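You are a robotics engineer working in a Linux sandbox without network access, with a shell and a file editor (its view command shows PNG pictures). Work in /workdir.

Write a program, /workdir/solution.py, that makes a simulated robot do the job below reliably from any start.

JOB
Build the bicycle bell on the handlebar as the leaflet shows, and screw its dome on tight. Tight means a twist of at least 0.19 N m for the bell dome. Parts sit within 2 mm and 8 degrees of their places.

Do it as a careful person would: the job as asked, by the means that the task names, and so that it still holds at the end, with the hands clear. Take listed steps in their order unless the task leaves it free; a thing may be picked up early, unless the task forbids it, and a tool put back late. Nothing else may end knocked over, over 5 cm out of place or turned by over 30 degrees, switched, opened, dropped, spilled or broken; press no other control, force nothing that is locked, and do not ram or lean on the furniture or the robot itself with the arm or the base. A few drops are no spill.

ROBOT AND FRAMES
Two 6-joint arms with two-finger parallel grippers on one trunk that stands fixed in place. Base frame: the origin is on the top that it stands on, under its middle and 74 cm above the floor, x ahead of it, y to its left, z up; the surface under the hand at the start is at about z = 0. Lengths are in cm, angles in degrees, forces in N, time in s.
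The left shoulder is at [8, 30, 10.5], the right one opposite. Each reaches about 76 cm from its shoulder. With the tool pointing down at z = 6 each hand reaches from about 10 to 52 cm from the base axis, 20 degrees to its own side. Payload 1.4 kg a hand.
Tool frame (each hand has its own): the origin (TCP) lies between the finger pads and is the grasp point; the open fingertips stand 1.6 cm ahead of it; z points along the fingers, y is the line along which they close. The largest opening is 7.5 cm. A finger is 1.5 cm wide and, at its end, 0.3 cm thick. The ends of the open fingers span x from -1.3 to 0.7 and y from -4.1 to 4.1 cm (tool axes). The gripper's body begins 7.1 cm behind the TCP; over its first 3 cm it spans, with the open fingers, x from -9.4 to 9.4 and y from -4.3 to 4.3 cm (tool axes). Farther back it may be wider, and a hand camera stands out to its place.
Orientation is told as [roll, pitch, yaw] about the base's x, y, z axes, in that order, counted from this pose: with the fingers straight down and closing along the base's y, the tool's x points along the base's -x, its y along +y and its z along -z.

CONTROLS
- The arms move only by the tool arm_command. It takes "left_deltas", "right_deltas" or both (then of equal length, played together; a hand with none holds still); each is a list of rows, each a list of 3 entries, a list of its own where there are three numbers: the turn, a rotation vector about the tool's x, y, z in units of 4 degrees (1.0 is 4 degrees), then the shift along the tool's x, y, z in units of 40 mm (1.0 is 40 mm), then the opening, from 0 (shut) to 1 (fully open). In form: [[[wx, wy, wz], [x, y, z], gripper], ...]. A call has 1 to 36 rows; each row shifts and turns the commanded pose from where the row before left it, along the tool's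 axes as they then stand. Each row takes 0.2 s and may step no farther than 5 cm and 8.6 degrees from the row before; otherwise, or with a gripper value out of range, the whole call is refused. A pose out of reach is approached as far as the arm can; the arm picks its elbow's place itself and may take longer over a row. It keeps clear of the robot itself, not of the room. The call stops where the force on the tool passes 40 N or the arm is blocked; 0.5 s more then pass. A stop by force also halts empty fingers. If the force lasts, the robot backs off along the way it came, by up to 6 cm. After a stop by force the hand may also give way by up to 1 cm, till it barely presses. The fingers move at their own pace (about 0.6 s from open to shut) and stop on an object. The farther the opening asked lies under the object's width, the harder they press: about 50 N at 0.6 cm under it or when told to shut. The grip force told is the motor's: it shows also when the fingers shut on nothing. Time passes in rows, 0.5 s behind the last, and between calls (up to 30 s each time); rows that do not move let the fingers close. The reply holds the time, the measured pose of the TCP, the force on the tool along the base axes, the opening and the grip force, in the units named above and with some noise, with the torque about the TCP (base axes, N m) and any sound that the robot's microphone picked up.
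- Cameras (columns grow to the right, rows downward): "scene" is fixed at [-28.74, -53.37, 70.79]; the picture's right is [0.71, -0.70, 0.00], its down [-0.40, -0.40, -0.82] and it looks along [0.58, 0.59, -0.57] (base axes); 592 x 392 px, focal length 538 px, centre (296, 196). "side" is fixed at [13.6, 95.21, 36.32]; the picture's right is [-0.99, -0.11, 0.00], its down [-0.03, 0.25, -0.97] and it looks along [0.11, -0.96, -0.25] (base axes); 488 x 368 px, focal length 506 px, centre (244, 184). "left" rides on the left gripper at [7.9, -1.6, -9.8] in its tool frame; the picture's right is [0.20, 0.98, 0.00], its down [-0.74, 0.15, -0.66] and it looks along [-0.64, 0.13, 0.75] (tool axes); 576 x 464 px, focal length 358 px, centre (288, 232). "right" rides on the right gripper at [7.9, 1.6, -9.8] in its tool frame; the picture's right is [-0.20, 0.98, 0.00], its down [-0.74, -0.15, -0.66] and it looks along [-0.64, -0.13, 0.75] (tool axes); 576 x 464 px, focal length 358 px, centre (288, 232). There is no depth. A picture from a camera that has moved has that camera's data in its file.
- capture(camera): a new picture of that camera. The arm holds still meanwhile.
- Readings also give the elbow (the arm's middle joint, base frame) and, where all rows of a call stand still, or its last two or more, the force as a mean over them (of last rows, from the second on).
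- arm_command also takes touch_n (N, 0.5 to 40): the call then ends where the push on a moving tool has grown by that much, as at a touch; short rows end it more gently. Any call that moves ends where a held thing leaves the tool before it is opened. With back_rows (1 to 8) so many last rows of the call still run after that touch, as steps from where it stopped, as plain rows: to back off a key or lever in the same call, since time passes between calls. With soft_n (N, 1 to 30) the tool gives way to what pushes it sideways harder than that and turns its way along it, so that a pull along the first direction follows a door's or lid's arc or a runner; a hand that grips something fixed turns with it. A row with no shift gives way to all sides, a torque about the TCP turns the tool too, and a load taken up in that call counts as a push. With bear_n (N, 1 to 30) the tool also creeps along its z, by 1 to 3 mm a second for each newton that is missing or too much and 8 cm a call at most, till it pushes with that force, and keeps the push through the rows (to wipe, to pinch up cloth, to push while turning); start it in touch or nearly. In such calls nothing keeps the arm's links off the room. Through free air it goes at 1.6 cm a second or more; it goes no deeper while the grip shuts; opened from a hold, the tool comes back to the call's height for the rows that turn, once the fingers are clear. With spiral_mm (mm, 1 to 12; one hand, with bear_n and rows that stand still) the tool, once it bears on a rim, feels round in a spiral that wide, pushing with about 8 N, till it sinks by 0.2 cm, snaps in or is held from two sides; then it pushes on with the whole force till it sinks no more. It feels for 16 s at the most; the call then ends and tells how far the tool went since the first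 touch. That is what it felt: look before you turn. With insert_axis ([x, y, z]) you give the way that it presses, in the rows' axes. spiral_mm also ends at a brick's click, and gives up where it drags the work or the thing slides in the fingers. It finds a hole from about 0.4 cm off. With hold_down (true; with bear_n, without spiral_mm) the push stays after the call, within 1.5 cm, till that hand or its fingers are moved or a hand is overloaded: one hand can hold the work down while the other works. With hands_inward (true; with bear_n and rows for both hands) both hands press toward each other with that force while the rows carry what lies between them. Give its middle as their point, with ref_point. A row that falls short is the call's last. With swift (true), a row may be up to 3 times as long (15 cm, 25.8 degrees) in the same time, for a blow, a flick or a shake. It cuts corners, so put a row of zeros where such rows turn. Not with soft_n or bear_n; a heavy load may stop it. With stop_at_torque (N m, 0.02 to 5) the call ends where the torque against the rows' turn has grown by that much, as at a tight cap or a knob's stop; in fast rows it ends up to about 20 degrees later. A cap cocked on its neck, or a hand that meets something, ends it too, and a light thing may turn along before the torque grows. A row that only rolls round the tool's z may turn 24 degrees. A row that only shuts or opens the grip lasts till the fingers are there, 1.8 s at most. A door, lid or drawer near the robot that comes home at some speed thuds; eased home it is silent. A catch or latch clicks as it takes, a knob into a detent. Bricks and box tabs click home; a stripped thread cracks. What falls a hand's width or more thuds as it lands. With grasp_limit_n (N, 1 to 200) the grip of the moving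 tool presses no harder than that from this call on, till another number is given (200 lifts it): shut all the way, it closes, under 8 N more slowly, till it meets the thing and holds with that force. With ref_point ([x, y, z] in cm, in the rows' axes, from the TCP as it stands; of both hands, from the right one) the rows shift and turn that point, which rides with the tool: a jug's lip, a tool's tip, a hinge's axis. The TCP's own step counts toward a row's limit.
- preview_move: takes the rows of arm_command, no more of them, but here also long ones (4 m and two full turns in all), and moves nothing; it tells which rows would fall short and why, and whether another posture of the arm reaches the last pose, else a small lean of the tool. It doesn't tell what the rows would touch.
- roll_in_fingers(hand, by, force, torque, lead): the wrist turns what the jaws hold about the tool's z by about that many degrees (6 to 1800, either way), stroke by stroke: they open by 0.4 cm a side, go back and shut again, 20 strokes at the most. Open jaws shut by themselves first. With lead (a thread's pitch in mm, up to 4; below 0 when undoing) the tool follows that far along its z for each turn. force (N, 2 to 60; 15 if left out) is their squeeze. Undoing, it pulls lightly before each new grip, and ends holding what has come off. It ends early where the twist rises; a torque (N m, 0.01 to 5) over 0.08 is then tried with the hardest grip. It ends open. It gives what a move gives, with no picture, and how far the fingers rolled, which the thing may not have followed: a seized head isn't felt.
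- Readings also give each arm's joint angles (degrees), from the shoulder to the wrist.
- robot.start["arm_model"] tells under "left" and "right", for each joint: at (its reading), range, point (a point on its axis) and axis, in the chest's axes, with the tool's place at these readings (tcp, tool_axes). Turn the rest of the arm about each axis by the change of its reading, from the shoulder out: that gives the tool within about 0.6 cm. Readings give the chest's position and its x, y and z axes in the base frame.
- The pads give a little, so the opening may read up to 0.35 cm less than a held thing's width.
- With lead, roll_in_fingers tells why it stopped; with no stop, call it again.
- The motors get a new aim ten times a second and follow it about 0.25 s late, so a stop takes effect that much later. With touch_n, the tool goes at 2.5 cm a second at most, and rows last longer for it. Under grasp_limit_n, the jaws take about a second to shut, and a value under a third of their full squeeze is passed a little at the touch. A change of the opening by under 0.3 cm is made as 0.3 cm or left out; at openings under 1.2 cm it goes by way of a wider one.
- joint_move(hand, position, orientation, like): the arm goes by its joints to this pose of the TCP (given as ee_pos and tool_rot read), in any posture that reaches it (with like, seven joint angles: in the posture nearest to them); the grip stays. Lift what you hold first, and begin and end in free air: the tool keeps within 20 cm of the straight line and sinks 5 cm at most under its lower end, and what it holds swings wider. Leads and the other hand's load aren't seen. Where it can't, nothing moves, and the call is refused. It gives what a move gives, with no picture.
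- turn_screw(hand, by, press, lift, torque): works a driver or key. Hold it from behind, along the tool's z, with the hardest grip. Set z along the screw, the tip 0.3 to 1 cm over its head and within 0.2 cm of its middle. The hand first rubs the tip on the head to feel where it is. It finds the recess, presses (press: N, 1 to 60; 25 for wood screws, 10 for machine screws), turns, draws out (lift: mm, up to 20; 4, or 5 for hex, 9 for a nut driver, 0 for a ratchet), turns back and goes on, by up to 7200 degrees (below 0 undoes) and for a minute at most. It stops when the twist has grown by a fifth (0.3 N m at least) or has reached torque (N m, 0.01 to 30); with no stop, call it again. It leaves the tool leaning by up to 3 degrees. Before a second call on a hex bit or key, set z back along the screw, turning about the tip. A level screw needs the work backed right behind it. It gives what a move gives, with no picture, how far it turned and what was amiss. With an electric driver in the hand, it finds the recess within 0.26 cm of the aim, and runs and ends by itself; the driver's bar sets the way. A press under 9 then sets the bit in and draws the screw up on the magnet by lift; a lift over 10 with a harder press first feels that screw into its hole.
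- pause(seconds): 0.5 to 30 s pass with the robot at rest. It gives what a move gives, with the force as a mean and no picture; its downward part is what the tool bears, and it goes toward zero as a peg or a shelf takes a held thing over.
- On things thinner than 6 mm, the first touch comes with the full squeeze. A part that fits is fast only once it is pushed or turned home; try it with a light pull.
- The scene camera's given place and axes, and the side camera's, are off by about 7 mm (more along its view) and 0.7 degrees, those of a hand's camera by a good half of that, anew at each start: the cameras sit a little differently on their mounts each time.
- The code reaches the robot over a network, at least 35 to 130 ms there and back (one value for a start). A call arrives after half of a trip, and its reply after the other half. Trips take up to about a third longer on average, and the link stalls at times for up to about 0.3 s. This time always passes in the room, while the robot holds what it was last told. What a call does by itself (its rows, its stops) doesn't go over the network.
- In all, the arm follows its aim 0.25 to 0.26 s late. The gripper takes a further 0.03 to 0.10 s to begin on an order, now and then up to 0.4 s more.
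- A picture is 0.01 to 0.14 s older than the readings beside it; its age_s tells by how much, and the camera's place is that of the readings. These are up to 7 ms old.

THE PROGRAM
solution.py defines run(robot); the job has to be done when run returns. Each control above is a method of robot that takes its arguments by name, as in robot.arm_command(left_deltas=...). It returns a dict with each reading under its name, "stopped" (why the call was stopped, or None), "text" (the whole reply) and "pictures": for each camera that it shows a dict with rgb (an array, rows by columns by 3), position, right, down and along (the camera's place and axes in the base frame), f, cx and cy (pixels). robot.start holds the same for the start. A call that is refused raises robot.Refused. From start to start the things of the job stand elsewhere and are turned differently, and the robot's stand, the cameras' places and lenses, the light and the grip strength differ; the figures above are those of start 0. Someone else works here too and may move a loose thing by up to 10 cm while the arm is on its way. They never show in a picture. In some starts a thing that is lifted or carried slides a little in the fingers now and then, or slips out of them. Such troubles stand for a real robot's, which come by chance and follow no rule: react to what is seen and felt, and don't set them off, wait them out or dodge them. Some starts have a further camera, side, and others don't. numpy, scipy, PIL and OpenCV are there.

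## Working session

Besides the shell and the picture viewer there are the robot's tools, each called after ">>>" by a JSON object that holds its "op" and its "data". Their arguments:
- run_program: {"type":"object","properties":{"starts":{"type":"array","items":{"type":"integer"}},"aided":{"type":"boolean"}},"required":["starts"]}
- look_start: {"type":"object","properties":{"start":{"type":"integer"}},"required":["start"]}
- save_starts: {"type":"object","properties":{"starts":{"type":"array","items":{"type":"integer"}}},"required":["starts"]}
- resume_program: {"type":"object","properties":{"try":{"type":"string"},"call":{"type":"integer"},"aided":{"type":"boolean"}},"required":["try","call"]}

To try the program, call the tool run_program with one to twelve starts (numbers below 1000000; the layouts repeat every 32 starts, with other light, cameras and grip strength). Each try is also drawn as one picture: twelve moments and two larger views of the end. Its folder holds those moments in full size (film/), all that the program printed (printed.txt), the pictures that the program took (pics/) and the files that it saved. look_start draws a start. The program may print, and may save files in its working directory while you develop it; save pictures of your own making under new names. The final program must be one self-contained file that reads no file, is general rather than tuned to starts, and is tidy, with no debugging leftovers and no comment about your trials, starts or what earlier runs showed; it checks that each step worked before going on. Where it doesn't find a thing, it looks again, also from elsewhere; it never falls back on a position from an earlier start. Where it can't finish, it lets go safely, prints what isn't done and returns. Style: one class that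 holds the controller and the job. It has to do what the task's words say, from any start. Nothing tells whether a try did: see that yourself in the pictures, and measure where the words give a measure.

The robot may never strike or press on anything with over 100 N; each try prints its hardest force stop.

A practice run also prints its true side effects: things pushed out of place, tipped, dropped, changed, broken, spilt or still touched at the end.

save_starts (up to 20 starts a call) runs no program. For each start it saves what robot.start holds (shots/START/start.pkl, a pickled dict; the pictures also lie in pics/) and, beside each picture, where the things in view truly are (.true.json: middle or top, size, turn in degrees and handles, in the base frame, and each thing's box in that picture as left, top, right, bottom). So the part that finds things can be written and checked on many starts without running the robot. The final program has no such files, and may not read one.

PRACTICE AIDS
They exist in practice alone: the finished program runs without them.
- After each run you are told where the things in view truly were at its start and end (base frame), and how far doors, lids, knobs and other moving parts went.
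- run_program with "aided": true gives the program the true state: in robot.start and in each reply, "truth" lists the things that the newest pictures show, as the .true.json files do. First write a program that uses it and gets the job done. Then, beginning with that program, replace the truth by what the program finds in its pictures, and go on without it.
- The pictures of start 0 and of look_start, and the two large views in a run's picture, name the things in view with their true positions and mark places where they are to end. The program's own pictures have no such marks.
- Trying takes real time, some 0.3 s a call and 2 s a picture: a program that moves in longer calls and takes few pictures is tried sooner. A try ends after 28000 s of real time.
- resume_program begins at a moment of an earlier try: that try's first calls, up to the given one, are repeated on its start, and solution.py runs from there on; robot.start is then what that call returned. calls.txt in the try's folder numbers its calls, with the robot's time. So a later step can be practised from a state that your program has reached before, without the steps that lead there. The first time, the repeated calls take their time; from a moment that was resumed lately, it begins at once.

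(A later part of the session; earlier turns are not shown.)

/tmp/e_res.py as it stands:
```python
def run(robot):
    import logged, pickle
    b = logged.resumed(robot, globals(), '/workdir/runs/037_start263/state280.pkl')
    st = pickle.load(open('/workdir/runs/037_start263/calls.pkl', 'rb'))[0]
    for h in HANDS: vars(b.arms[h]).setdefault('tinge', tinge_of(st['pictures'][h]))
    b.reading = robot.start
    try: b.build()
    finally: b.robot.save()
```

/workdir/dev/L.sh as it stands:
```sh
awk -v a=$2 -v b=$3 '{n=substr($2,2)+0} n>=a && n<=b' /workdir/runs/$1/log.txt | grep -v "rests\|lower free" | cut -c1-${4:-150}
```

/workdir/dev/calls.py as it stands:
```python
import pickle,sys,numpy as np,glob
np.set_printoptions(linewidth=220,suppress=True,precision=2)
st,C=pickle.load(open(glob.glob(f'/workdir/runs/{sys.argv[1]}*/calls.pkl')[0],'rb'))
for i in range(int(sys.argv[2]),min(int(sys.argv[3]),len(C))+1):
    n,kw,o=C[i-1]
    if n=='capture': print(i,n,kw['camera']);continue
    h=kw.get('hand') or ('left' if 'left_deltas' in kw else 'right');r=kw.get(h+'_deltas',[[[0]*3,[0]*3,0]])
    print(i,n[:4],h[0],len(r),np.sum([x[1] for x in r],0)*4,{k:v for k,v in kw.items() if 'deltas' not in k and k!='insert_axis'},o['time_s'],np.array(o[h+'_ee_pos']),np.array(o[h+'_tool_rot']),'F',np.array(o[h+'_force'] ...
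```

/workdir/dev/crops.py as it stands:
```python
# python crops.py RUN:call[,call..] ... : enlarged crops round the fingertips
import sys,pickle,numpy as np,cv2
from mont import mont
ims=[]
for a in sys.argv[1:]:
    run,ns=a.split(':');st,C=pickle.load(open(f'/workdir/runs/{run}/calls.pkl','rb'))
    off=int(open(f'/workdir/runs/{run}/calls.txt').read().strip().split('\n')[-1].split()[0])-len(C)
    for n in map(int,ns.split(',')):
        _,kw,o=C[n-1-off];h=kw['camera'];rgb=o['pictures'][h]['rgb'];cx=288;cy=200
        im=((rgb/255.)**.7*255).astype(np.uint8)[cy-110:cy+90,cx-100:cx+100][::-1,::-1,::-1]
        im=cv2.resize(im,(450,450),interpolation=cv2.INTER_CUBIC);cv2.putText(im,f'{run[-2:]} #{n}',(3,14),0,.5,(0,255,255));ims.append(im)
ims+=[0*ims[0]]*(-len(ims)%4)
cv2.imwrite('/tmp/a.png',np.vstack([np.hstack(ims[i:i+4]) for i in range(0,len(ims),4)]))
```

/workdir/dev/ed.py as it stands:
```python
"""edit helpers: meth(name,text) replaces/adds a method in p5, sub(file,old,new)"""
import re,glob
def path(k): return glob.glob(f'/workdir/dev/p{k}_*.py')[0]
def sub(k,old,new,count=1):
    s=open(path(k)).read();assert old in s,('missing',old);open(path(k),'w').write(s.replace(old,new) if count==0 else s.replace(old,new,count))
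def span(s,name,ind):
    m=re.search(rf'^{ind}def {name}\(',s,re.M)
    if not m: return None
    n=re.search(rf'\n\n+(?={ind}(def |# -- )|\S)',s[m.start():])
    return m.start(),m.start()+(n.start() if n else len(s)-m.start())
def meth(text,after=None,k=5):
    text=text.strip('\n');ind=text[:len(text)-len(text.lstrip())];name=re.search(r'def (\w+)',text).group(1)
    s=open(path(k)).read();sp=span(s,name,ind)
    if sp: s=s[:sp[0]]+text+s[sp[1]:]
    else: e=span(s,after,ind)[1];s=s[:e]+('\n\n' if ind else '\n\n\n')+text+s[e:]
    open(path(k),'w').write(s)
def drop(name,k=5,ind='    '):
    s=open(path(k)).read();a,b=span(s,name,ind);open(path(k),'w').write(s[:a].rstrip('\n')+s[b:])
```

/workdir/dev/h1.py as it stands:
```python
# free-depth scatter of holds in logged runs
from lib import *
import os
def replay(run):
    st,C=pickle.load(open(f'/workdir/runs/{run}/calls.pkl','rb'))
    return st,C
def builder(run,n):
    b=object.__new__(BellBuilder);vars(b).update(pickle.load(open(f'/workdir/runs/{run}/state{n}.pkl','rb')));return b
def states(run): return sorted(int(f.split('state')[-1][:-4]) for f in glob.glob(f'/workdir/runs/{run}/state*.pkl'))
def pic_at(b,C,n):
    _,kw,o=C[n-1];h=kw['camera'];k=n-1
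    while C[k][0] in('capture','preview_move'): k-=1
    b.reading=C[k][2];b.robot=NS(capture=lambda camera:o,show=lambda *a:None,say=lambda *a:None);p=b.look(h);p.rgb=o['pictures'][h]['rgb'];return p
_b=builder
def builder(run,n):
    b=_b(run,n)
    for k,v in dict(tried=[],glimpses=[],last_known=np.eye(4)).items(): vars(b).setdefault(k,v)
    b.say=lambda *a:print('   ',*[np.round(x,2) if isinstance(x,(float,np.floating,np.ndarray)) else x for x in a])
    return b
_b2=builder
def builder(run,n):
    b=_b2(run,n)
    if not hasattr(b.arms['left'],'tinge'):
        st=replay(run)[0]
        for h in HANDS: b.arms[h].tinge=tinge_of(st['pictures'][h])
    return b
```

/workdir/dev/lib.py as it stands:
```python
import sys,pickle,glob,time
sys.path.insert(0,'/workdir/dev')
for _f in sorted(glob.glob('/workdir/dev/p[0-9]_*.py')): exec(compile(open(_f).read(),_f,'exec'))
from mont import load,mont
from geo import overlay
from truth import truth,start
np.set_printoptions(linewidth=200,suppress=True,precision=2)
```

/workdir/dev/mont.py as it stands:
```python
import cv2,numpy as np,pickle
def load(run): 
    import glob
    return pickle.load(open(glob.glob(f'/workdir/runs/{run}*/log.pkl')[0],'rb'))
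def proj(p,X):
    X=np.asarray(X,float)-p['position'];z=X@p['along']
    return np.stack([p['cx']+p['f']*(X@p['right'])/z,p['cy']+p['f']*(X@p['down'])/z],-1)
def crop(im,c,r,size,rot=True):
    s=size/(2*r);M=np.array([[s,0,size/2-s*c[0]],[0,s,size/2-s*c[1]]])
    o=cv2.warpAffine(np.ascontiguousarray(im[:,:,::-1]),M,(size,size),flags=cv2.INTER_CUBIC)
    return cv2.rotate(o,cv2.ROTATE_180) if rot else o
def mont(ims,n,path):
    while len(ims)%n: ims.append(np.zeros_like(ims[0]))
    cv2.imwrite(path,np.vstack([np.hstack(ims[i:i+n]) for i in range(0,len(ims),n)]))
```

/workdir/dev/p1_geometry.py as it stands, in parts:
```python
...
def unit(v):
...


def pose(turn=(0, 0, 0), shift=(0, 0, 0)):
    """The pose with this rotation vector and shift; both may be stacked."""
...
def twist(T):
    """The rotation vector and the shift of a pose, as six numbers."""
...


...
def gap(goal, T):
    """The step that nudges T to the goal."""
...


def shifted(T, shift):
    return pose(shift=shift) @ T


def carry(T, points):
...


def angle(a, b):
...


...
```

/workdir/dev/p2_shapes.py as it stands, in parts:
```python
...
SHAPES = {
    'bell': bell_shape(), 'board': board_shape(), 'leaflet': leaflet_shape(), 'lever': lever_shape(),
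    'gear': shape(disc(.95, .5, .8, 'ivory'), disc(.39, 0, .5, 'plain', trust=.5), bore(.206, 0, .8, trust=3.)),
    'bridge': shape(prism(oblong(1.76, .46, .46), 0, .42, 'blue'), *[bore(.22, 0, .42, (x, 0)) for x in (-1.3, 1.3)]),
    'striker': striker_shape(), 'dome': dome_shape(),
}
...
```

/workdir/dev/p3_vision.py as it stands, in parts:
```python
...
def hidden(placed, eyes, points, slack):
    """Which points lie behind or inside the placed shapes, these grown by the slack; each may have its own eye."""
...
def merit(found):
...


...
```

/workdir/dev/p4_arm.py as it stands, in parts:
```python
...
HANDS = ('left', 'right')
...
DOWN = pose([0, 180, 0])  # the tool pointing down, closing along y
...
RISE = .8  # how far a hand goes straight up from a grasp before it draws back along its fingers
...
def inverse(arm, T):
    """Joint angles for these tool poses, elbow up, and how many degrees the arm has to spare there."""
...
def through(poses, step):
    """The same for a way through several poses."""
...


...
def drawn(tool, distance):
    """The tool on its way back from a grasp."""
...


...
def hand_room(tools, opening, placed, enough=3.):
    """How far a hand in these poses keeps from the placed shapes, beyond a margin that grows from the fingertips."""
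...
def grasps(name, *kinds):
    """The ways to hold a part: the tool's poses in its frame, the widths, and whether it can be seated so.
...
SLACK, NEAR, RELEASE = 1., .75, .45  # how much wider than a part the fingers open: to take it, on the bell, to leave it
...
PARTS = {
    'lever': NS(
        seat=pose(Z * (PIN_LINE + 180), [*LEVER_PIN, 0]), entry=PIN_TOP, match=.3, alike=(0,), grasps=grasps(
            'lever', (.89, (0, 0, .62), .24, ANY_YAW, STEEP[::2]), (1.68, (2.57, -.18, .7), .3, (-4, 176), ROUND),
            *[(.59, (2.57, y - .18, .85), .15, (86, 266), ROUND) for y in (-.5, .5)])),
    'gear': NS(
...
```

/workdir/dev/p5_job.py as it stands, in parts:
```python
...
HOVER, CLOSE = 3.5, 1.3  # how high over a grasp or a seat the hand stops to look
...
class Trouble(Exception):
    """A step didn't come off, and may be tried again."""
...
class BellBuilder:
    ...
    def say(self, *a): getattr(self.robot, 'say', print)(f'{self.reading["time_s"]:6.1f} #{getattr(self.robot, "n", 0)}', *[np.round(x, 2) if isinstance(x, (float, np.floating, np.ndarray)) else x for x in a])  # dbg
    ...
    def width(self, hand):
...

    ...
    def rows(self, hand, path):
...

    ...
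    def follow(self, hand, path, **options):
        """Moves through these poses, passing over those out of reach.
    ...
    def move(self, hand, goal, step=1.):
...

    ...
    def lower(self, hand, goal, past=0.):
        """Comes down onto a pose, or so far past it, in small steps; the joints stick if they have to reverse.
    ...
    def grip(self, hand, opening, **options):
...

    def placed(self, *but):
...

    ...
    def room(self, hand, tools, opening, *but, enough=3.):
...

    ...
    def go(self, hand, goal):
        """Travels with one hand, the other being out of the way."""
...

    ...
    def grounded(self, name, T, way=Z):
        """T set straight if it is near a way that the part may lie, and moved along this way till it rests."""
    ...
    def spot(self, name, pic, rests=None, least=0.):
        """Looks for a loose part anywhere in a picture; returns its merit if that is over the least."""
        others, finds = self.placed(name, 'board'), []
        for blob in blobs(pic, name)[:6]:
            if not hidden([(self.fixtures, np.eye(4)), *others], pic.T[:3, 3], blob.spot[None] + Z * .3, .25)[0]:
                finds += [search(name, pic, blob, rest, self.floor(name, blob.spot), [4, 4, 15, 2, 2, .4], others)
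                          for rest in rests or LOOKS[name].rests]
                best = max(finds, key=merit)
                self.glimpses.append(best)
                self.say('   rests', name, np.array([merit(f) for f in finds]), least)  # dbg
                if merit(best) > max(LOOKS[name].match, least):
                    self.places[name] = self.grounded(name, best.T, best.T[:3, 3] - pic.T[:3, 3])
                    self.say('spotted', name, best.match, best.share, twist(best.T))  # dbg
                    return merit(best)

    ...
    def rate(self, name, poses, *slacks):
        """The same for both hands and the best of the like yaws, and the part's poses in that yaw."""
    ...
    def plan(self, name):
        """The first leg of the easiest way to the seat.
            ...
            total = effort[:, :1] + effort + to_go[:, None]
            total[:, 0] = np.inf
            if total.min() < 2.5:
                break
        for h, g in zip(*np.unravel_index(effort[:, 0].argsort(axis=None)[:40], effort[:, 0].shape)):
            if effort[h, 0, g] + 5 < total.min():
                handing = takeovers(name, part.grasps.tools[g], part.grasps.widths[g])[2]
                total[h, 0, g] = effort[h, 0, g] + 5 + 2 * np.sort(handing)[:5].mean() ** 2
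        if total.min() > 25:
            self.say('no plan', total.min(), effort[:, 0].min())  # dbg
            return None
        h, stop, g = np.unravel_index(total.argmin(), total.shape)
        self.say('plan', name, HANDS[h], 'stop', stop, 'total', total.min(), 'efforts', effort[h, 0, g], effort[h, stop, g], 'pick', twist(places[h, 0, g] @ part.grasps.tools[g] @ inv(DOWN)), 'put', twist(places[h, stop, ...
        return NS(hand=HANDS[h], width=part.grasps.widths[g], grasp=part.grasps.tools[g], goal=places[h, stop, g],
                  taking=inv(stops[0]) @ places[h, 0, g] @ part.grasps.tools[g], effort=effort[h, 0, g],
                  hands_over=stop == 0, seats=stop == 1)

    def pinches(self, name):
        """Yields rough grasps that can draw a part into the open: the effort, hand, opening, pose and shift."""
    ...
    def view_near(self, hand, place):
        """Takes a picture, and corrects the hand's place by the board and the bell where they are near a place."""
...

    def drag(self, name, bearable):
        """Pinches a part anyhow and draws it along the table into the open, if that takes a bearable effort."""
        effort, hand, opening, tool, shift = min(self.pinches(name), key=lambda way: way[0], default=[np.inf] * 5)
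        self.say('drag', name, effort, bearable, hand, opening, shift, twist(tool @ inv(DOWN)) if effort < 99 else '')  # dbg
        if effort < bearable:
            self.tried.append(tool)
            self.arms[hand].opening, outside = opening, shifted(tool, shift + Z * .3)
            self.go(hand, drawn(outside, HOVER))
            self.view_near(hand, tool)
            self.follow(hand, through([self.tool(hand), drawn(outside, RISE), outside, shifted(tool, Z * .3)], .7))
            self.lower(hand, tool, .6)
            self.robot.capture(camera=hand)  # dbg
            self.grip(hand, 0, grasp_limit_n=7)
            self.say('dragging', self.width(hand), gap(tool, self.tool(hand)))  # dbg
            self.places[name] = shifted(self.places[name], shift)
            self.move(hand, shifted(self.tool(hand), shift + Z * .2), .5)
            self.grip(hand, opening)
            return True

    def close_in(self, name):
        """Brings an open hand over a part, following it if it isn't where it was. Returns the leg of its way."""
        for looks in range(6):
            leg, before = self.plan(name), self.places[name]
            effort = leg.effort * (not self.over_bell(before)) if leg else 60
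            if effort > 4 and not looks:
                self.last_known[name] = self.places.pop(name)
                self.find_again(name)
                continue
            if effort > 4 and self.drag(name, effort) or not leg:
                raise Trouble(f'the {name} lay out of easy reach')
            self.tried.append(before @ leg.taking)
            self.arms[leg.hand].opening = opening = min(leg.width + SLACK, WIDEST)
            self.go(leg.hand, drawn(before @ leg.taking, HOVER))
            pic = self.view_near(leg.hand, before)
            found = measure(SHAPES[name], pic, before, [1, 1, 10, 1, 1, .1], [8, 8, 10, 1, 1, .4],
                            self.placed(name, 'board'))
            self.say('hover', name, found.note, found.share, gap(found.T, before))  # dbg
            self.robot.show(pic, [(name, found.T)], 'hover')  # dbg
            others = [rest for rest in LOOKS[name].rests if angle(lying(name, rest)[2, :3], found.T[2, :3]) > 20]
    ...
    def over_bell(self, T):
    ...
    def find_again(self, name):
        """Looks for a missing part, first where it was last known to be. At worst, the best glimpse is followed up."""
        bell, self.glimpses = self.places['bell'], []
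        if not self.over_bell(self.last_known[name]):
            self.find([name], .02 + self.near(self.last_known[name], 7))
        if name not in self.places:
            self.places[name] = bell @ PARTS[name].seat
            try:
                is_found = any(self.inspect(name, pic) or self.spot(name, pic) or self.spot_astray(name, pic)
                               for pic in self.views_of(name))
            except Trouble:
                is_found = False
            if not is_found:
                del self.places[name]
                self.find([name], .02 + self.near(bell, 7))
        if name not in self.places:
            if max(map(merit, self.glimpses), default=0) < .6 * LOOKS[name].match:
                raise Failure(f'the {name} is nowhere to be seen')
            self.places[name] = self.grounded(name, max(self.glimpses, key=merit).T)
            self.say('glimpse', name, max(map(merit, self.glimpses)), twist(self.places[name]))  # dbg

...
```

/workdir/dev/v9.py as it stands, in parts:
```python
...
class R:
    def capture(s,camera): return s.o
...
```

View /tmp/a.png

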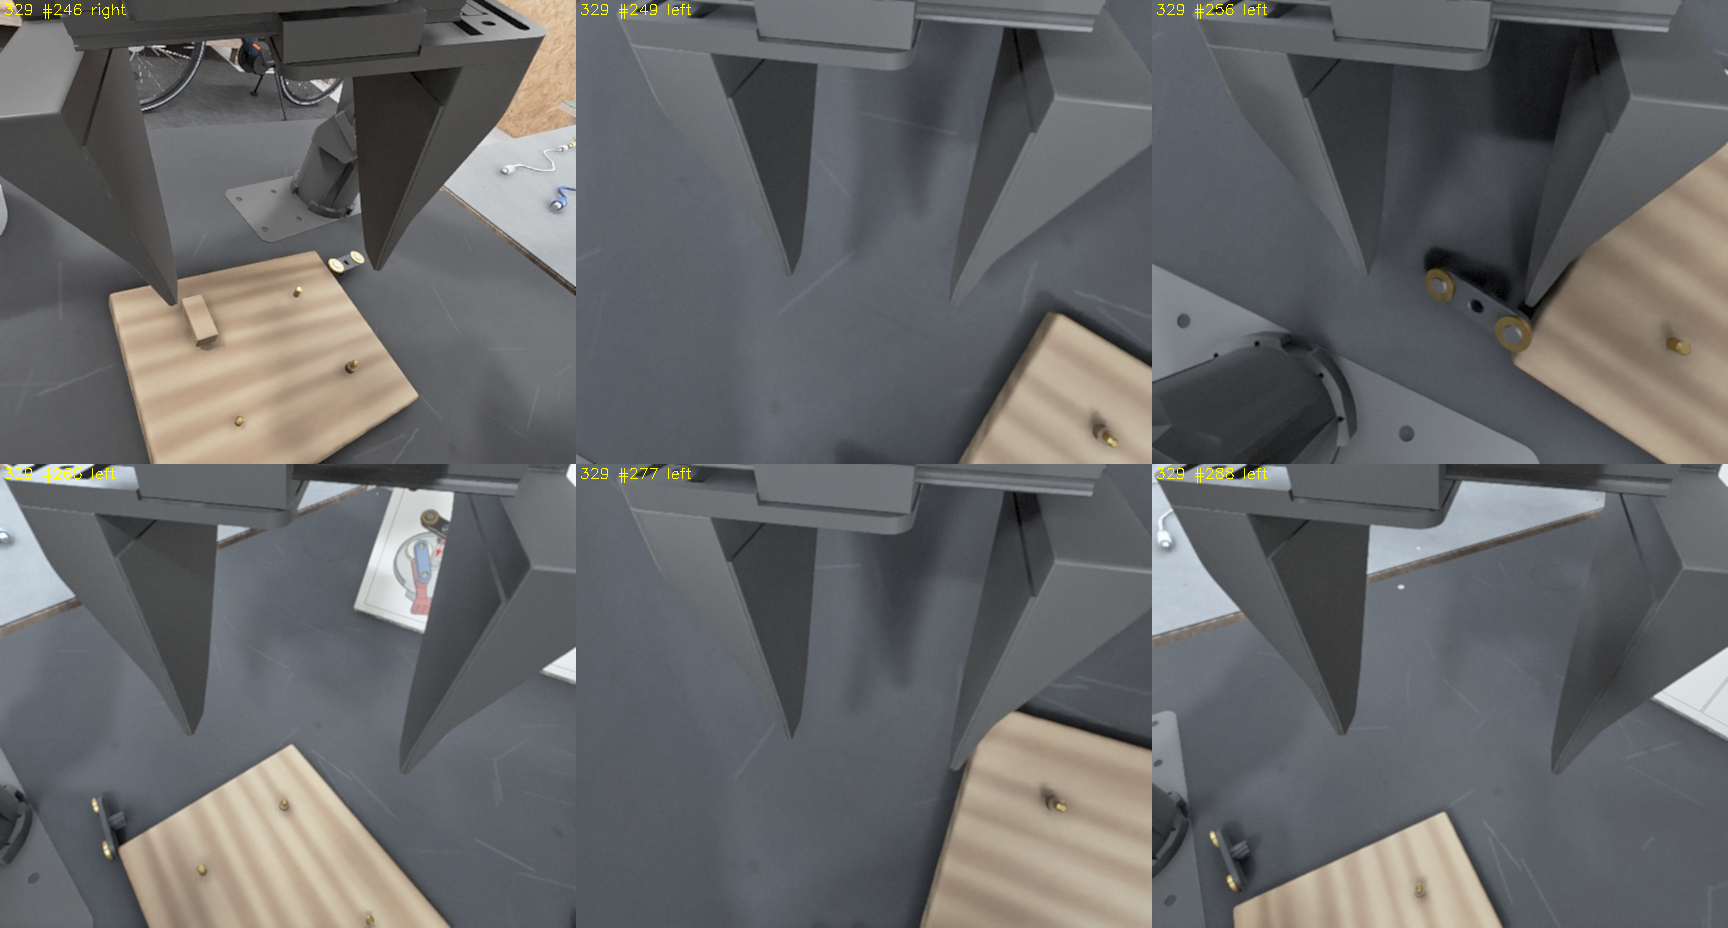

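```bash
cd /workdir/dev; cat > g24.py <<'EOF'
from h1 import *
run='041_start329';st,C=replay(run);b=builder(run,244);b.tried=[]
print(twist(b.places['striker']),twist(b.places['board']))
for T in (pose([-5.31,4.63,92.88],[13.9,24.53,.1]),pose([-5.31,4.63,92.88],[14.3,24.3,.1]),pose(Z*90,[13.45,24.78,0]),b.grounded('striker',pose([58.08,-71.86,-82.34],[13.08,24.56,.93])),b.grounded('striker',pose([66.5,-57.4,-63.4],[12.1,25.97,.88]))):
    b.places['striker']=T
    e,_=b.rate('striker',[T],SLACK);print('efforts',e.min((1,2)))
    leg=b.plan('striker')
    for w in sorted(b.pinches('striker'),key=lambda w:w[0])[:3]: print('      ',round(w[0],2),w[1],round(w[2],1),twist(w[3]@inv(DOWN)),w[4])
EOF
./py g24.py
```

```text
[-3.16  6.24 91.97 13.75 24.71  0.04] [ 0.    0.   82.65 17.09 14.87  0.  ]
efforts [ 7.38 14.54]
    plan striker left stop 26 total 10.73 efforts 7.38 1.38 pick [-7.06 39.52  0.66 14.79 24.82  2.34] put [ 31.3   31.3  -85.99  29.5   38.59   2.25] w 4.29
       6.46 left 5.4 [-9.94 37.12 28.88 15.61 25.66  1.71] [6.06 3.5  0.  ]
       7.45 left 5.4 [-9.94 37.12 28.88 15.61 25.66  1.71] [3.46 2.   0.  ]
       61.3 left 5.0 [ 0.    0.   45.   12.83 23.61  1.78] [4.95 4.95 0.  ]
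efforts [ 6.99 18.72]
    plan striker left stop 26 total 10.34 efforts 6.99 1.38 pick [-7.06 39.52  0.66 15.19 24.59  2.34] put [ 31.3   31.3  -85.99  29.5   38.59   2.25] w 4.29
       6.69 left 5.0 [-14.91  36.    43.3   16.04  26.2    1.71] [2.83 2.83 0.  ]
       16.17 left 5.4 [-9.94 37.12 28.88 16.01 25.43  1.71] [6.06 3.5  0.  ]
       17.19 left 5.4 [-9.94 37.12 28.88 16.01 25.43  1.71] [3.46 2.   0.  ]
efforts [270.39  16.43]
    plan striker right stop 39 total 19.28 efforts 16.43 1.38 pick [ 31.3  -31.3   85.99  13.45  22.47   2.23] put [ 10.47 -39.07  28.76  35.   -41.15   2.23] w 1.25
efforts [6353.19 3909.81]
    no plan 3931.77 3909.81
       61.0 left 5.0 [-7.46 27.84 29.37 12.04 24.72  1.71] [6.06 3.5  0.  ]
       62.02 left 5.0 [-7.46 27.84 29.37 12.04 24.72  1.71] [3.46 2.   0.  ]
       82.06 left 4.4 [-7.46 18.01 44.58 12.97 25.56  1.75] [4.95 4.95 0.  ]
efforts [   inf 462.36]
    no plan 484.32 462.36
       244.01 left 6.0 [-4.97 37.78 14.44 13.2  26.26  1.63] [6.76 1.81 0.  ]
       244.71 left 6.0 [-4.97 37.78 14.44 13.2  26.26  1.63] [3.86 1.04 0.  ]
```

```bash
cd /workdir/dev; cat > g25.py <<'EOF'
from h1 import *
run='041_start329';st,C=replay(run);b=builder(run,244);b.tried=[]
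name='striker';part=PARTS[name];T=pose([-5.31,4.63,92.88],[14.1,24.4,.1]);b.places[name]=T
for hand in HANDS:
    arm=b.arms[hand];rows=[]
    for al in part.alike:
      for g,w in zip(part.grasps.tools,part.grasps.widths):
        tool=T@pose(Z*al)@g;tilt=angle(tool[:3,2],-Z)
        if tilt>56: continue
        q,sp=inverse(arm,np.array([tool,shifted(tool,Z*HOVER),drawn(tool,HOVER)]))
        if sp.min()<-3: continue
        way=np.array([tool,drawn(tool,RISE)])
        own=hand_room(inv(T)@way,w+SLACK,[(SHAPES[name],np.eye(4))],1.2).min();room=b.room(hand,way,w+SLACK,name,enough=1.2).min()
        eyes=[carry(drawn(tool,back),arm.mount[:3,3]) for back in (1,HOVER)]
        blind=sum(hidden(b.placed(name),eye,T[None,:3,3]+Z*.7,.2) for eye in eyes)
        rows.append((min(room,own),w,round(tilt),twist(tool@inv(DOWN)).round(1),sp.round(1),round(own,2),round(room,2),blind))
    print(hand,len(rows))
    for r in sorted(rows,key=lambda r:-min(r[0],.1)-min(r[4].min(),6)/30)[:9]: print('  ',*r[1:])
EOF
./py g25.py
```

```text
left 23
   4.29 30 [-6.9 29.5  1.3 14.8 24.7  2.5] [1.9 3.2 5.1] 0.4 -0.07 [0]
   4.29 40 [-7.1 39.5  0.7 15.  24.7  2.3] [4.2 4.7 7.5] 0.41 -0.16 [0]
   1.25 34 [ 25.7  26.7 -84.2  14.2  22.3   2.5] [3.5 5.1 7.3] 0.41 -0.27 [0]
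   1.25 24 [ 18.2  18.7 -85.6  14.2  22.4   2.6] [1.6 3.3 4.7] 0.39 -0.22 [0]
   1.25 14 [ 10.6  10.8 -86.5  14.2  22.7   2.7] [-1.   2.2  3. ] 0.37 -0.21 [0]
   1.25 4 [  3.    2.8 -87.   14.2  22.9   2.8] [-2.7 -0.8 -0.3] 0.35 -0.15 [0]
   1.16 24 [ 18.2  18.7 -85.6  14.1  23.9   2.3] [-1.  -0.2  2.2] 0.31 -0.26 [0]
   1.25 34 [ 25.7  26.7 -84.2  14.   25.3   2.2] [-2.7 -2.7  1.5] 0.37 -0.21 [0]
   1.16 34 [ 25.7  26.7 -84.2  14.1  23.7   2.2] [1.2 2.1 4.3] 0.32 -0.47 [0]
right 14
   1.25 44 [ 35.1 -33.7  88.1  14.2  22.2   2.4] [74.3 67.3 70.8] 0.4 -0.2 [2]
   1.16 44 [ 35.1 -33.7  88.1  14.1  23.7   2.1] [73.  66.2 69.9] 0.32 -0.23 [2]
   0.78 44 [ 35.1 -33.7  88.1  14.1  23.5   1.3] [74.8 68.1 71.7] 0.13 -0.78 [2]
   1.25 34 [ 27.1 -26.1  90.1  14.2  22.4   2.6] [54.8 47.7 50.9] 0.39 -0.83 [0]
   1.16 54 [ 43.1 -41.3  85.6  14.1  23.5   2. ] [71.8 75.2 67.8] 0.32 -1.12 [2]
   1.25 54 [ 43.1 -41.3  85.6  14.1  25.    1.9] [76.4 77.  72.1] 0.4 -1.14 [2]
   1.25 54 [ 56.2 -30.8 106.5  14.7  22.1   2.3] [50.9 50.9 49.5] 0.29 -1.18 [2]
   1.25 54 [ 29.9 -49.4  64.   13.7  22.1   2.3] [68.1 71.4 64.4] 0.29 -1.2 [2]
   1.25 54 [ 43.1 -41.3  85.6  14.2  22.    2.3] [67.8 71.2 64. ] 0.42 -1.2 [2]
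```

```bash
cd /workdir/dev; cat > ed46.py <<'EOF'
from ed import *
sub(5,"best = max(finds, key=merit)\n","best = max(finds, key=lambda found: merit(found) + .04 * (found.T[2, 2] > .9))\n")
sub(5,"if total.min() > 25:","if total.min() > 40:")
meth('''
    def drag(self, name, bearable):
        """Pinches a part anyhow and draws it along the table into the open; False if the effort isn't bearable.

        If a last look shows the part at another place than was thought, the hand only draws back.
        """
        effort, hand, opening, tool, shift = min(self.pinches(name), key=lambda way: way[0], default=[np.inf] * 5)
        self.say('drag', name, effort, bearable, hand, opening, shift, twist(tool @ inv(DOWN)) if effort < 99 else '')  # dbg
        if effort > bearable:
            return False
        before, outside = self.places[name], shifted(tool, shift + Z * .3)
        way = [drawn(outside, HOVER), drawn(outside, RISE), outside, shifted(tool, unit(shift) * 3.5 + Z * .3)]
        self.tried.append(tool)
        self.arms[hand].opening = opening
        self.go(hand, way[0])
        self.view_near(hand, tool)
        self.follow(hand, through([self.tool(hand), *way[1:]], .7))
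        self.spot(name, self.view_near(hand, tool))
        is_there = norm((self.places[name] - before)[:2, 3]) < .7
        if is_there:
            tool = shifted(tool, (self.places[name] - before)[:3, 3] * [1, 1, 0])
            self.move(hand, shifted(tool, Z * .3), .5)
            self.lower(hand, tool, .6)
            self.robot.capture(camera=hand)  # dbg
            self.grip(hand, 0, grasp_limit_n=7)
            self.say('dragging', self.width(hand), gap(tool, self.tool(hand)))  # dbg
            self.places[name] = shifted(self.places[name], shift)
            self.move(hand, shifted(self.tool(hand), shift + Z * .2), .5)
            self.grip(hand, opening)
        self.follow(hand, through([self.tool(hand), *way[2::-1]], .7))
        if is_there:
            self.find_again(name)
        return True
''')
sub(5,"""            effort = leg.effort * (not self.over_bell(before)) if leg else 60
            if effort > 4 and not looks:
                self.last_known[name] = self.places.pop(name)
                self.find_again(name)
                continue
            if effort > 4 and self.drag(name, effort) or not leg:
                raise Trouble(f'the {name} lay out of easy reach')
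""","""            effort = leg.effort * (not self.over_bell(before)) if leg else 120
            if effort > 4 and looks and self.drag(name, effort / 2):
                continue
            if effort > 15 and not looks:
                self.find_again(name)
                continue
            if not leg:
                raise Trouble(f'the {name} lies out of reach')
""")
sub(5,"""        bell, self.glimpses = self.places['bell'], []
""","""        bell, self.glimpses = self.places['bell'], []
        self.last_known[name] = self.places.pop(name, self.last_known[name])
""")
sub(5,'''"""Looks for a missing part, first where it was last known to be. At worst, the best glimpse is followed up."""''','''"""Looks for a part anew, first where it was last known to be. At worst, the best glimpse is followed up."""''')
EOF
python ed46.py; grep -n "looks" p5_job.py | head; cat e_res.py
```

```text
368:        pics, outlooks = [], []
372:                outlooks.append(self.look(hand))
373:                self.arms[hand].mount = camera_on_tool(outlooks[-1])
387:            [picture(self.robot.start['pictures']['scene']), *map(self.repose, outlooks + pics)], bell)
649:        for looks in range(6):
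652:            if effort > 4 and looks and self.drag(name, effort / 2):
654:            if effort > 15 and not looks:
def run(robot):
    import logged, pickle
    b = logged.resumed(robot, globals(), '/workdir/runs/RUN/stateNUM.pkl')
    st = pickle.load(open('/workdir/runs/RUN/calls.pkl', 'rb'))[0]
    for h in HANDS: vars(b.arms[h]).setdefault('tinge', tinge_of(st['pictures'][h]))
    b.reading = robot.start
    try: b.build()
    finally: b.robot.save()
```

```bash
cd /workdir/dev; cat > ed47.py <<'EOF'
from ed import *
sub(5,"""            if effort > 4 and looks and self.drag(name, effort / 2):
                continue
            if effort > 15 and not looks:
                self.find_again(name)
                continue
""","""            if effort > 4 and not looks:
                self.find_again(name)
                continue
            if effort > 4 and self.drag(name, effort / 2):
                continue
""")
EOF
python ed47.py; sh L.sh 041_start317 310 480 150 | grep -v "rests\|lower\|true\|hold\|line up\|anchor" | head -70
```

```text
 405.1 #315 start [-0.29  0.46 -0.28] [0.3, 0.7, 9.5] [0.05, -0.01, 0.03]
 411.3 #323 TROUBLE the thread of the dome has not taken
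 425.7 #335 release 0.9 [0.3 0.3 0.3 0.3 0.3]
 427.5 #336 == check striker
 427.5 #337 inspect striker 0.0 0.0 [  0.   0. -80.   0.   0.   0.]
 431.7 #339 inspect striker 0.65 0.93 [ -0.17  -3.98 -73.76  -0.01   0.01   0.02]
 431.7 #339 grasp seated striker right 0.42 4.29
 445.6 #352 grip 4.12 54.4
 445.6 #352 off [ 0.   -0.2  -0.    0.02 -0.   -0.04]
 454.4 #357 release 0.9 [0.3 0.3 0.3 0.3 0.3]
 456.2 #359 inspect striker 0.59 0.94 [ 1.49 -2.18 -1.84 -0.01 -0.02  0.12]
 456.2 #359 == check bridge
 456.2 #360 inspect bridge 0.02 0.49 [ 0.15  0.28 -0.2   0.    0.   -0.01]
 463.3 #362 inspect bridge 0.01 0.61 [ 0.03  0.15  2.46  0.   -0.    0.38]
 467.8 #364 inspect bridge 0.02 0.58 [ 0.34  0.07 -2.48  0.   -0.    0.03]
 470.7 #366 inspect bridge 0.01 0.54 [ 0.3   0.08 -4.73  0.   -0.    0.03]
 470.7 #366 TROUBLE the bridge is not on its pin
 471.9 #368 inspect bridge 0.01 0.6 [ 0.22  0.19 -5.24  0.   -0.    0.05]
 471.9 #368 astray bridge 0.05 0.78 [ 19.29 119.57 107.27   0.24   2.15   0.5 ]
 476.3 #370 inspect bridge 0.01 0.49 [ 0.02  0.04 -2.66  0.    0.   -0.04]
 476.3 #370 astray bridge 0.05 1.0 [ 28.71 111.72 102.66   0.37   2.69   1.33]
 483.3 #372 inspect bridge 0.01 0.63 [ 1.01 -1.1  -0.3  -0.01 -0.    0.2 ]
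 483.3 #372 spotted bridge 0.72 1.0 [  1.3   -0.59  24.89  21.89 -10.21  -0.09]
 483.3 #372 == take_off striker
 483.3 #372 grasp seated striker right 0.23 4.29
 496.1 #383 grip 4.12 54.1
 496.1 #383 off [-0.    0.1   0.   -0.   -0.    0.04]
 507.7 #391 release 0.9 [0.3 0.3 0.3 0.3 0.3]
 509.3 #392 == check gear
 514.7 #395 inspect gear 0.74 0.74 [-1.82 -0.36  1.43 -0.01  0.02 -0.04]
 514.7 #395 == check lever
 514.7 #396 inspect lever 0.05 0.72 [  0.44  -1.45 -52.88  -0.01   0.    -0.12]
 519.1 #398 inspect lever 0.01 1.0 [ 0.03  0.56 18.13  0.   -0.    1.32]
 523.1 #400 inspect lever 0.02 1.0 [-0.82  1.32 15.67  0.01 -0.    1.47]
 527.0 #402 inspect lever 0.01 0.96 [  0.66  -1.48 -38.32  -0.01   0.     1.18]
 527.0 #402 TROUBLE the lever is not on its pin
 529.2 #404 inspect lever 0.01 0.96 [  0.62  -1.35 -38.16  -0.01   0.     1.19]
 529.2 #404 spotted lever 0.8 1.0 [  0.04  -1.14 -80.46  26.32 -16.84   0.09]
 529.2 #404 == take_off gear
 529.2 #404 grasp seated gear right 0.24 1.86
 542.4 #414 grip 1.74 47.4
 542.4 #414 off [ 0.   -0.01  0.    0.02 -0.    0.03]
 555.7 #426 release 0.9 [0.3 0.3 0.3 0.3 0.3]
 557.5 #427 == advance lever
 557.5 #427 plan lever right stop 1 total 1.29 efforts 0.65 0.64 pick [-11.13   2.01 159.18  26.1  -16.73   1.96] put [ -7.18   5.73 102.67  28.37 -16
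 557.5 #427 tight route [-1.19 -1.2  -1.11 -1.06 -1.01 -1.05 -0.63 -0.63 -0.63 -0.63 -0.63 -0.63] 0.61
 565.3 #429 hover lever [ 0.73  0.74  0.21  1.2  -0.16  0.03 -0.01  0.13] 0.85 [-0.08  0.5   0.27 -0.05 -0.01  0.08]
 575.3 #438 touch [ 0.    0.   -0.31] -0.1 drift [-0.05 -0.16  0.2  -0.21 -0.08 -0.18]
 576.7 #440 close lever [0.73 0.74] 0.79 [0.17 0.24 0.05 0.13 0.05 0.  ]
 582.7 #447 grip 0.73 55.1
 582.7 #447 off [-0.    0.03  0.   -0.   -0.   -0.02]
 584.3 #448 tight route [-1.7  -1.59 -1.05 -0.81 -0.81 -0.79 -0.55 -0.55 -0.55 -0.55 -0.55 -0.55] 0.59
 610.2 #479 home? [-0.05  0.65  0.65  0.03  0.   -0.09]
 611.8 #480 release 0.0 [ 0.19  0.09 -0.02 -0.12 -0.22]
```

```bash
cd /workdir/dev; sh L.sh 041_start317 286 324 150 | grep -v "rests\|true"; python calls.py 041_start317 304 323 | cut -c1-170; python trk.py 041_start317 lever | head; python trk.py 041_start317 bridge | head -8;  python trk.py 041_start317 dome | head -12
```

```text
 378.1 #290 lower bears [ 0.12  0.06 -0.01  0.01  0.01  0.1 ] 0.31 4.3
 378.8 #291 touch [ 0.    0.   -0.39] 0.1 drift [ 0.    0.    0.    0.    0.   -0.07]
 380.2 #293 close dome [0.46 0.51] 1.0 [-1.03 -1.56 -2.93 -0.02  0.05  0.  ]
 385.3 #299 grip 5.66 46.1
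 385.3 #299 off [ 0.    0.04 -0.    0.03  0.   -0.  ]
 386.9 #300 tight route [-2.18 -2.17 -2.18 -2.18 -2.18 -2.17 -2.25 -2.25 -2.25 -2.25 -2.25 -2.25] -0.27
 391.4 #304 anchor bell 0.41 0.5 [ 0.17  0.69 -0.2  -0.05  0.06 -0.19]
 391.4 #304 hold dome [0.67 0.68] [-0.03  0.16  0.   -0.01 -0.   -0.  ] TRUE dz -0.08 free 0.00 tilt 2
 391.4 #304 line up 3.3 [ 0.51  1.2  -0.19 -0.14  0.02 -0.2 ]
 394.9 #307 anchor bell 0.38 0.46 [ 0.09  0.11 -0.07  0.04  0.03  0.  ]
 394.9 #307 hold dome [0.61 0.62] [-0.02  0.04 -0.    0.01  0.   -0.  ] TRUE dz -0.08 free 0.03 tilt 3
 394.9 #307 line up 1.7 [ 0.19  0.42 -0.07  0.01  0.02 -0.08]
 399.9 #312 lower bears [-0.52  0.99 -0.07 -0.27 -0.15 -0.54] 0.67 3.6
 405.1 #315 start [-0.29  0.46 -0.28] [0.3, 0.7, 9.5] [0.05, -0.01, 0.03]
 411.3 #323 TROUBLE the thread of the dome has not taken
304 capture right
305 arm_ r 4 [-0.1   0.05  1.64] {} 394.1 [ 30.37 -16.62  11.24] [  0.3  -0.7 146.5] F [-0.5 -0.5 -0.5] T [-0.01 -0.03 -0.02] 5.66 46.8 
306 arm_ r 1 [-0.03 -0.07  0.35] {} 394.9 [ 30.4  -16.53  10.96] [  0.1  -0.6 146.6] F [-0.3 -0.5  0. ] T [0.   0.   0.03] 5.66 46.8 
307 capture right
308 arm_ r 1 [ 0.01 -0.01  0.22] {} 396.8 [ 30.45 -16.48  10.7 ] [  0.2  -1.1 146.5] F [-1.2  0.2 -0.2] T [-0.01 -0.01 -0.02] 5.66 46.7 
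309 arm_ r 1 [0.   0.02 0.22] {} 397.6 [ 30.52 -16.43  10.64] [ -0.1  -0.9 146.5] F [1.  0.6 2. ] T [-0.05 -0.03  0.03] 5.66 46.7 
310 arm_ r 1 [-0.01  0.06  0.22] {} 398.4 [ 30.67 -16.33  10.57] [ -0.4  -0.7 146.5] F [-0.6 -0.5  2. ] T [ 0.   -0.03 -0.02] 5.66 46.5 
311 arm_ r 1 [-0.05  0.15  0.22] {} 399.1 [ 30.66 -16.33  10.53] [ -0.7  -0.7 146.6] F [ 0.5 -0.6  3.2] T [-0.01 -0.06  0.  ] 5.66 46.3 
312 arm_ r 1 [-0.01  0.12  0.22] {} 399.9 [ 30.69 -16.37  10.52] [ -0.8  -0.5 146.6] F [0.6 0.4 3.6] T [ 0.01 -0.01 -0.03] 5.66 46.2 
313 arm_ r 1 [ 0.01 -0.01 -0.56] {} 400.7 [ 30.58 -16.47  10.55] [ -0.5  -0.6 146.6] F [0.1 1.2 0.8] T [ 0.02 -0.01 -0.03] 5.66 46.7 
314 arm_ r 2 [0 0 0] {'bear_n': 7} 401.6 [ 30.74 -16.36  10.48] [ -1.1  -0.4 146.7] F [0.6 1.1 4.2] T [ 0.   -0.03 -0.03] 5.66 46.9 
315 arm_ r 14 [ 0.23  0.19 -0.03] {'bear_n': 7, 'stop_at_torque': 0.3} 405.1 [ 30.73 -16.68  10.28] [-1.  -0.3 49.6] F [0.3 0.7 9.5] T [ 0.05 -0.01  0.03] 5.66 46.4 
316 arm_ r 1 [-0.   -0.01 -0.25] {} 405.9 [ 30.68 -16.71  10.3 ] [-1.  -0.2 49.7] F [-0.3  1.2  4.3] T [0.05 0.01 0.04] 5.66 46.2 
317 arm_ r 1 [ 0.   -0.01 -0.25] {} 406.6 [ 30.69 -16.73  10.31] [-0.6  0.4 49.5] F [0.2 1.  5. ] T [ 0.02 -0.03  0.  ] 5.66 46.5 
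318 arm_ r 1 [ 0.   -0.01 -0.25] {} 407.4 [ 30.72 -16.73  10.33] [-0.6  0.4 49.5] F [-0.3  2.   4.9] T [ 0.04 -0.02 -0.02] 5.66 46.1 
319 arm_ r 1 [ 0.   -0.01 -0.25] {} 408.2 [ 30.68 -16.75  10.34] [-0.5  0.6 49.5] F [-0.7  0.4  3.2] T [ 0.02 -0.05  0.  ] 5.66 46.4 
320 arm_ r 1 [ 0.   -0.01 -0.25] {} 408.9 [ 30.66 -16.8   10.39] [-0.5  0.7 49.5] F [-0.1  1.1  0.1] T [ 0.02 -0.03  0.02] 5.66 46.6 
321 arm_ r 1 [ 0.   -0.01 -0.25] {} 409.7 [ 30.67 -16.79  10.43] [-0.3  1.2 49.3] F [-2.1 -0.8 -1.1] T [ 0.02 -0.05  0.01] 5.66 46.9 
322 arm_ r 1 [ 0.01 -0.01 -0.25] {} 410.5 [ 30.57 -16.87  10.63] [-0.2  1.5 49.2] F [-0.3 -0.4 -0.9] T [0.03 0.   0.04] 5.66 46.9 
323 arm_ r 1 [ 0.01 -0.01 -0.25] {} 411.3 [ 30.45 -16.9   10.82] [-0.1  1.9 49.2] F [-1.4 -0.1 -1.5] T [ 0.03 -0.02  0.01] 5.66 46.6 
1 ([26.3, -28.4, 0.7], 0, -100.0)
50 ([25.5, -28.0, 3.8], 0, -100.0)
51 ([27.5, -17.0, 11.6], 1, -89.0)
52 ([27.6, -16.8, 11.1], 1, -89.0)
54 ([27.6, -16.8, 9.7], 1, -89.0)
55 ([28.0, -16.7, 9.4], 1, -89.0)
57 ([28.1, -16.7, 9.1], 1, -89.0)
59 ([28.2, -16.8, 8.6], 1, -89.0)
61 ([28.2, -16.7, 8.3], 1, -90.0)
62 ([28.1, -16.7, 8.0], 1, -90.0)
1 ([23.6, 8.7, 2.2], 0, -114.0)
137 ([23.6, 8.8, 5.5], 0, -114.0)
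138 ([29.3, -15.4, 12.3], 1, 43.0)
139 ([29.1, -15.7, 11.0], 1, 43.0)
143 ([29.4, -15.5, 9.5], 1, 43.0)
144 ([29.6, -15.7, 9.2], 0, 43.0)
160 ([29.7, -15.7, 8.8], 1, 43.0)
165 ([29.7, -15.7, 9.1], 1, 43.0)
1 ([24.1, -18.4, 1.3], 0, -13.0)
300 ([24.1, -18.3, 4.4], 0, -13.0)
301 ([29.7, -16.4, 13.1], 4, -19.0)
302 ([30.8, -15.8, 12.2], 3, -19.0)
303 ([30.6, -16.1, 12.0], 3, -19.0)
305 ([30.4, -16.1, 10.6], 3, -20.0)
306 ([30.5, -16.0, 10.3], 3, -20.0)
309 ([30.6, -15.9, 10.0], 4, -20.0)
315 ([30.8, -16.6, 9.7], 4, -116.0)
323 ([30.6, -16.8, 10.1], 2, -117.0)
324 ([30.4, -16.8, 13.6], 1, -117.0)
325 ([17.8, -4.1, 5.1], 3, -170.0)
```

```bash
cd /workdir/dev; python trk.py 041_start317 lever | sed -n 11,18p; python trk.py 041_start317 bridge | sed -n 9,18p; python trk.py 041_start317 striker | tail -32 | head -14;  sh L.sh 041_start317 180 286 150 | grep "inspect\|==\|home"; python calls.py 041_start317 300 303 | cut -c1-170; python crops.py 041_start317:304,307,339
```

```text
301 ([30.8, -15.1, 9.0], 148, -104.0)
306 ([30.8, -15.4, 8.9], 153, -98.0)
310 ([31.1, -15.6, 8.9], 153, -93.0)
315 ([30.9, -16.7, 8.8], 144, -177.0)
323 ([30.6, -16.7, 8.9], 142, 178.0)
324 ([30.8, -16.7, 8.8], 154, 163.0)
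353 ([31.2, -16.0, 9.0], 150, -126.0)
383 ([33.2, -16.2, 9.7], 63, -155.0)
175 ([29.6, -15.5, 8.7], 1, 43.0)
177 ([29.6, -15.6, 8.3], 1, 42.0)
301 ([22.1, -10.4, 0.2], 0, 25.0)
596 ([21.9, -10.4, 3.4], 1, 25.0)
597 ([29.2, -15.3, 11.9], 0, 43.0)
598 ([29.1, -15.4, 11.0], 0, 43.0)
600 ([29.1, -15.5, 9.6], 1, 43.0)
601 ([29.5, -15.7, 9.3], 1, 43.0)
605 ([29.9, -15.6, 9.4], 1, 43.0)
610 ([29.6, -15.7, 9.2], 1, 43.0)
242 ([30.4, -16.4, 11.4], 1, 90.0)
244 ([30.4, -16.1, 11.3], 1, 90.0)
246 ([30.4, -15.8, 11.3], 3, 91.0)
257 ([30.4, -16.0, 11.0], 4, 91.0)
259 ([30.4, -16.0, 10.7], 4, 91.0)
261 ([30.5, -16.0, 10.1], 4, 91.0)
263 ([30.5, -16.0, 9.6], 4, 91.0)
265 ([30.5, -16.0, 9.3], 4, 91.0)
267 ([30.5, -16.0, 8.9], 4, 91.0)
269 ([30.5, -16.0, 8.5], 4, 91.0)
384 ([30.6, -15.9, 11.5], 0, 85.0)
385 ([13.6, 4.9, 4.0], 2, 177.0)
387 ([13.7, 4.8, 0.9], 3, 180.0)
649 ([13.7, 4.6, 3.7], 1, -180.0)
 227.5 #181 home? [-0.12  0.27  0.33 -0.02  0.    0.02]
 230.8 #183 == check bridge
 230.8 #184 inspect bridge 0.89 0.76 [-1.35  0.16 -1.72  0.    0.01  0.04]
 230.8 #184 == check lever
 230.8 #185 inspect lever 0.73 0.47 [ 1.03 -2.17  0.43  0.01  0.03 -0.06]
 230.8 #185 == advance striker
 284.4 #216 == advance striker
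 350.8 #273 home? [ 0.19  0.11 -0.24 -0.09  0.03  0.03]
 354.0 #275 == check striker
 354.0 #276 inspect striker 0.74 0.92 [-0.04 -2.21  0.32 -0.   -0.01  0.05]
 354.0 #276 == check bridge
 354.0 #277 inspect bridge 0.91 0.59 [-1.39  0.42  0.44  0.01  0.01  0.02]
 354.0 #277 == check lever
 354.0 #278 inspect lever 0.76 0.66 [-0.9  -1.18 -2.02 -0.02 -0.03  0.08]
 354.0 #278 == advance dome
300 arm_ r 5 [ 0.02  0.02 -3.5 ] {} 386.9 [ 23.98 -18.78   5.16] [  0.9   1.6 153.4] F [ 0.2 -1.1 -1.1] T [ 0.   -0.04  0.  ] 5.66 46.4 
301 arm_ r 8 [ 4.69 -4.93 -8.49] {} 389.5 [ 29.75 -17.04  13.72] [  0.5  -0.7 146.8] F [-0.2 -0.5 -0.8] T [-0.01  0.01  0.  ] 5.66 46.2 
302 arm_ r 3 [ 0.28 -0.72  1.04] {} 390.7 [ 30.71 -16.23  12.85] [ -1.1   0.1 146.7] F [0.2 0.2 0.7] T [-0.01  0.07  0.04] 5.66 47.5 
303 arm_ r 1 [-0.09  0.5   0.16] {} 391.4 [ 30.49 -16.56  12.68] [  0.    0.4 146.8] F [-1.  -1.2 -0.9] T [ 0.04 -0.03  0.05] 5.66 46.1 
```

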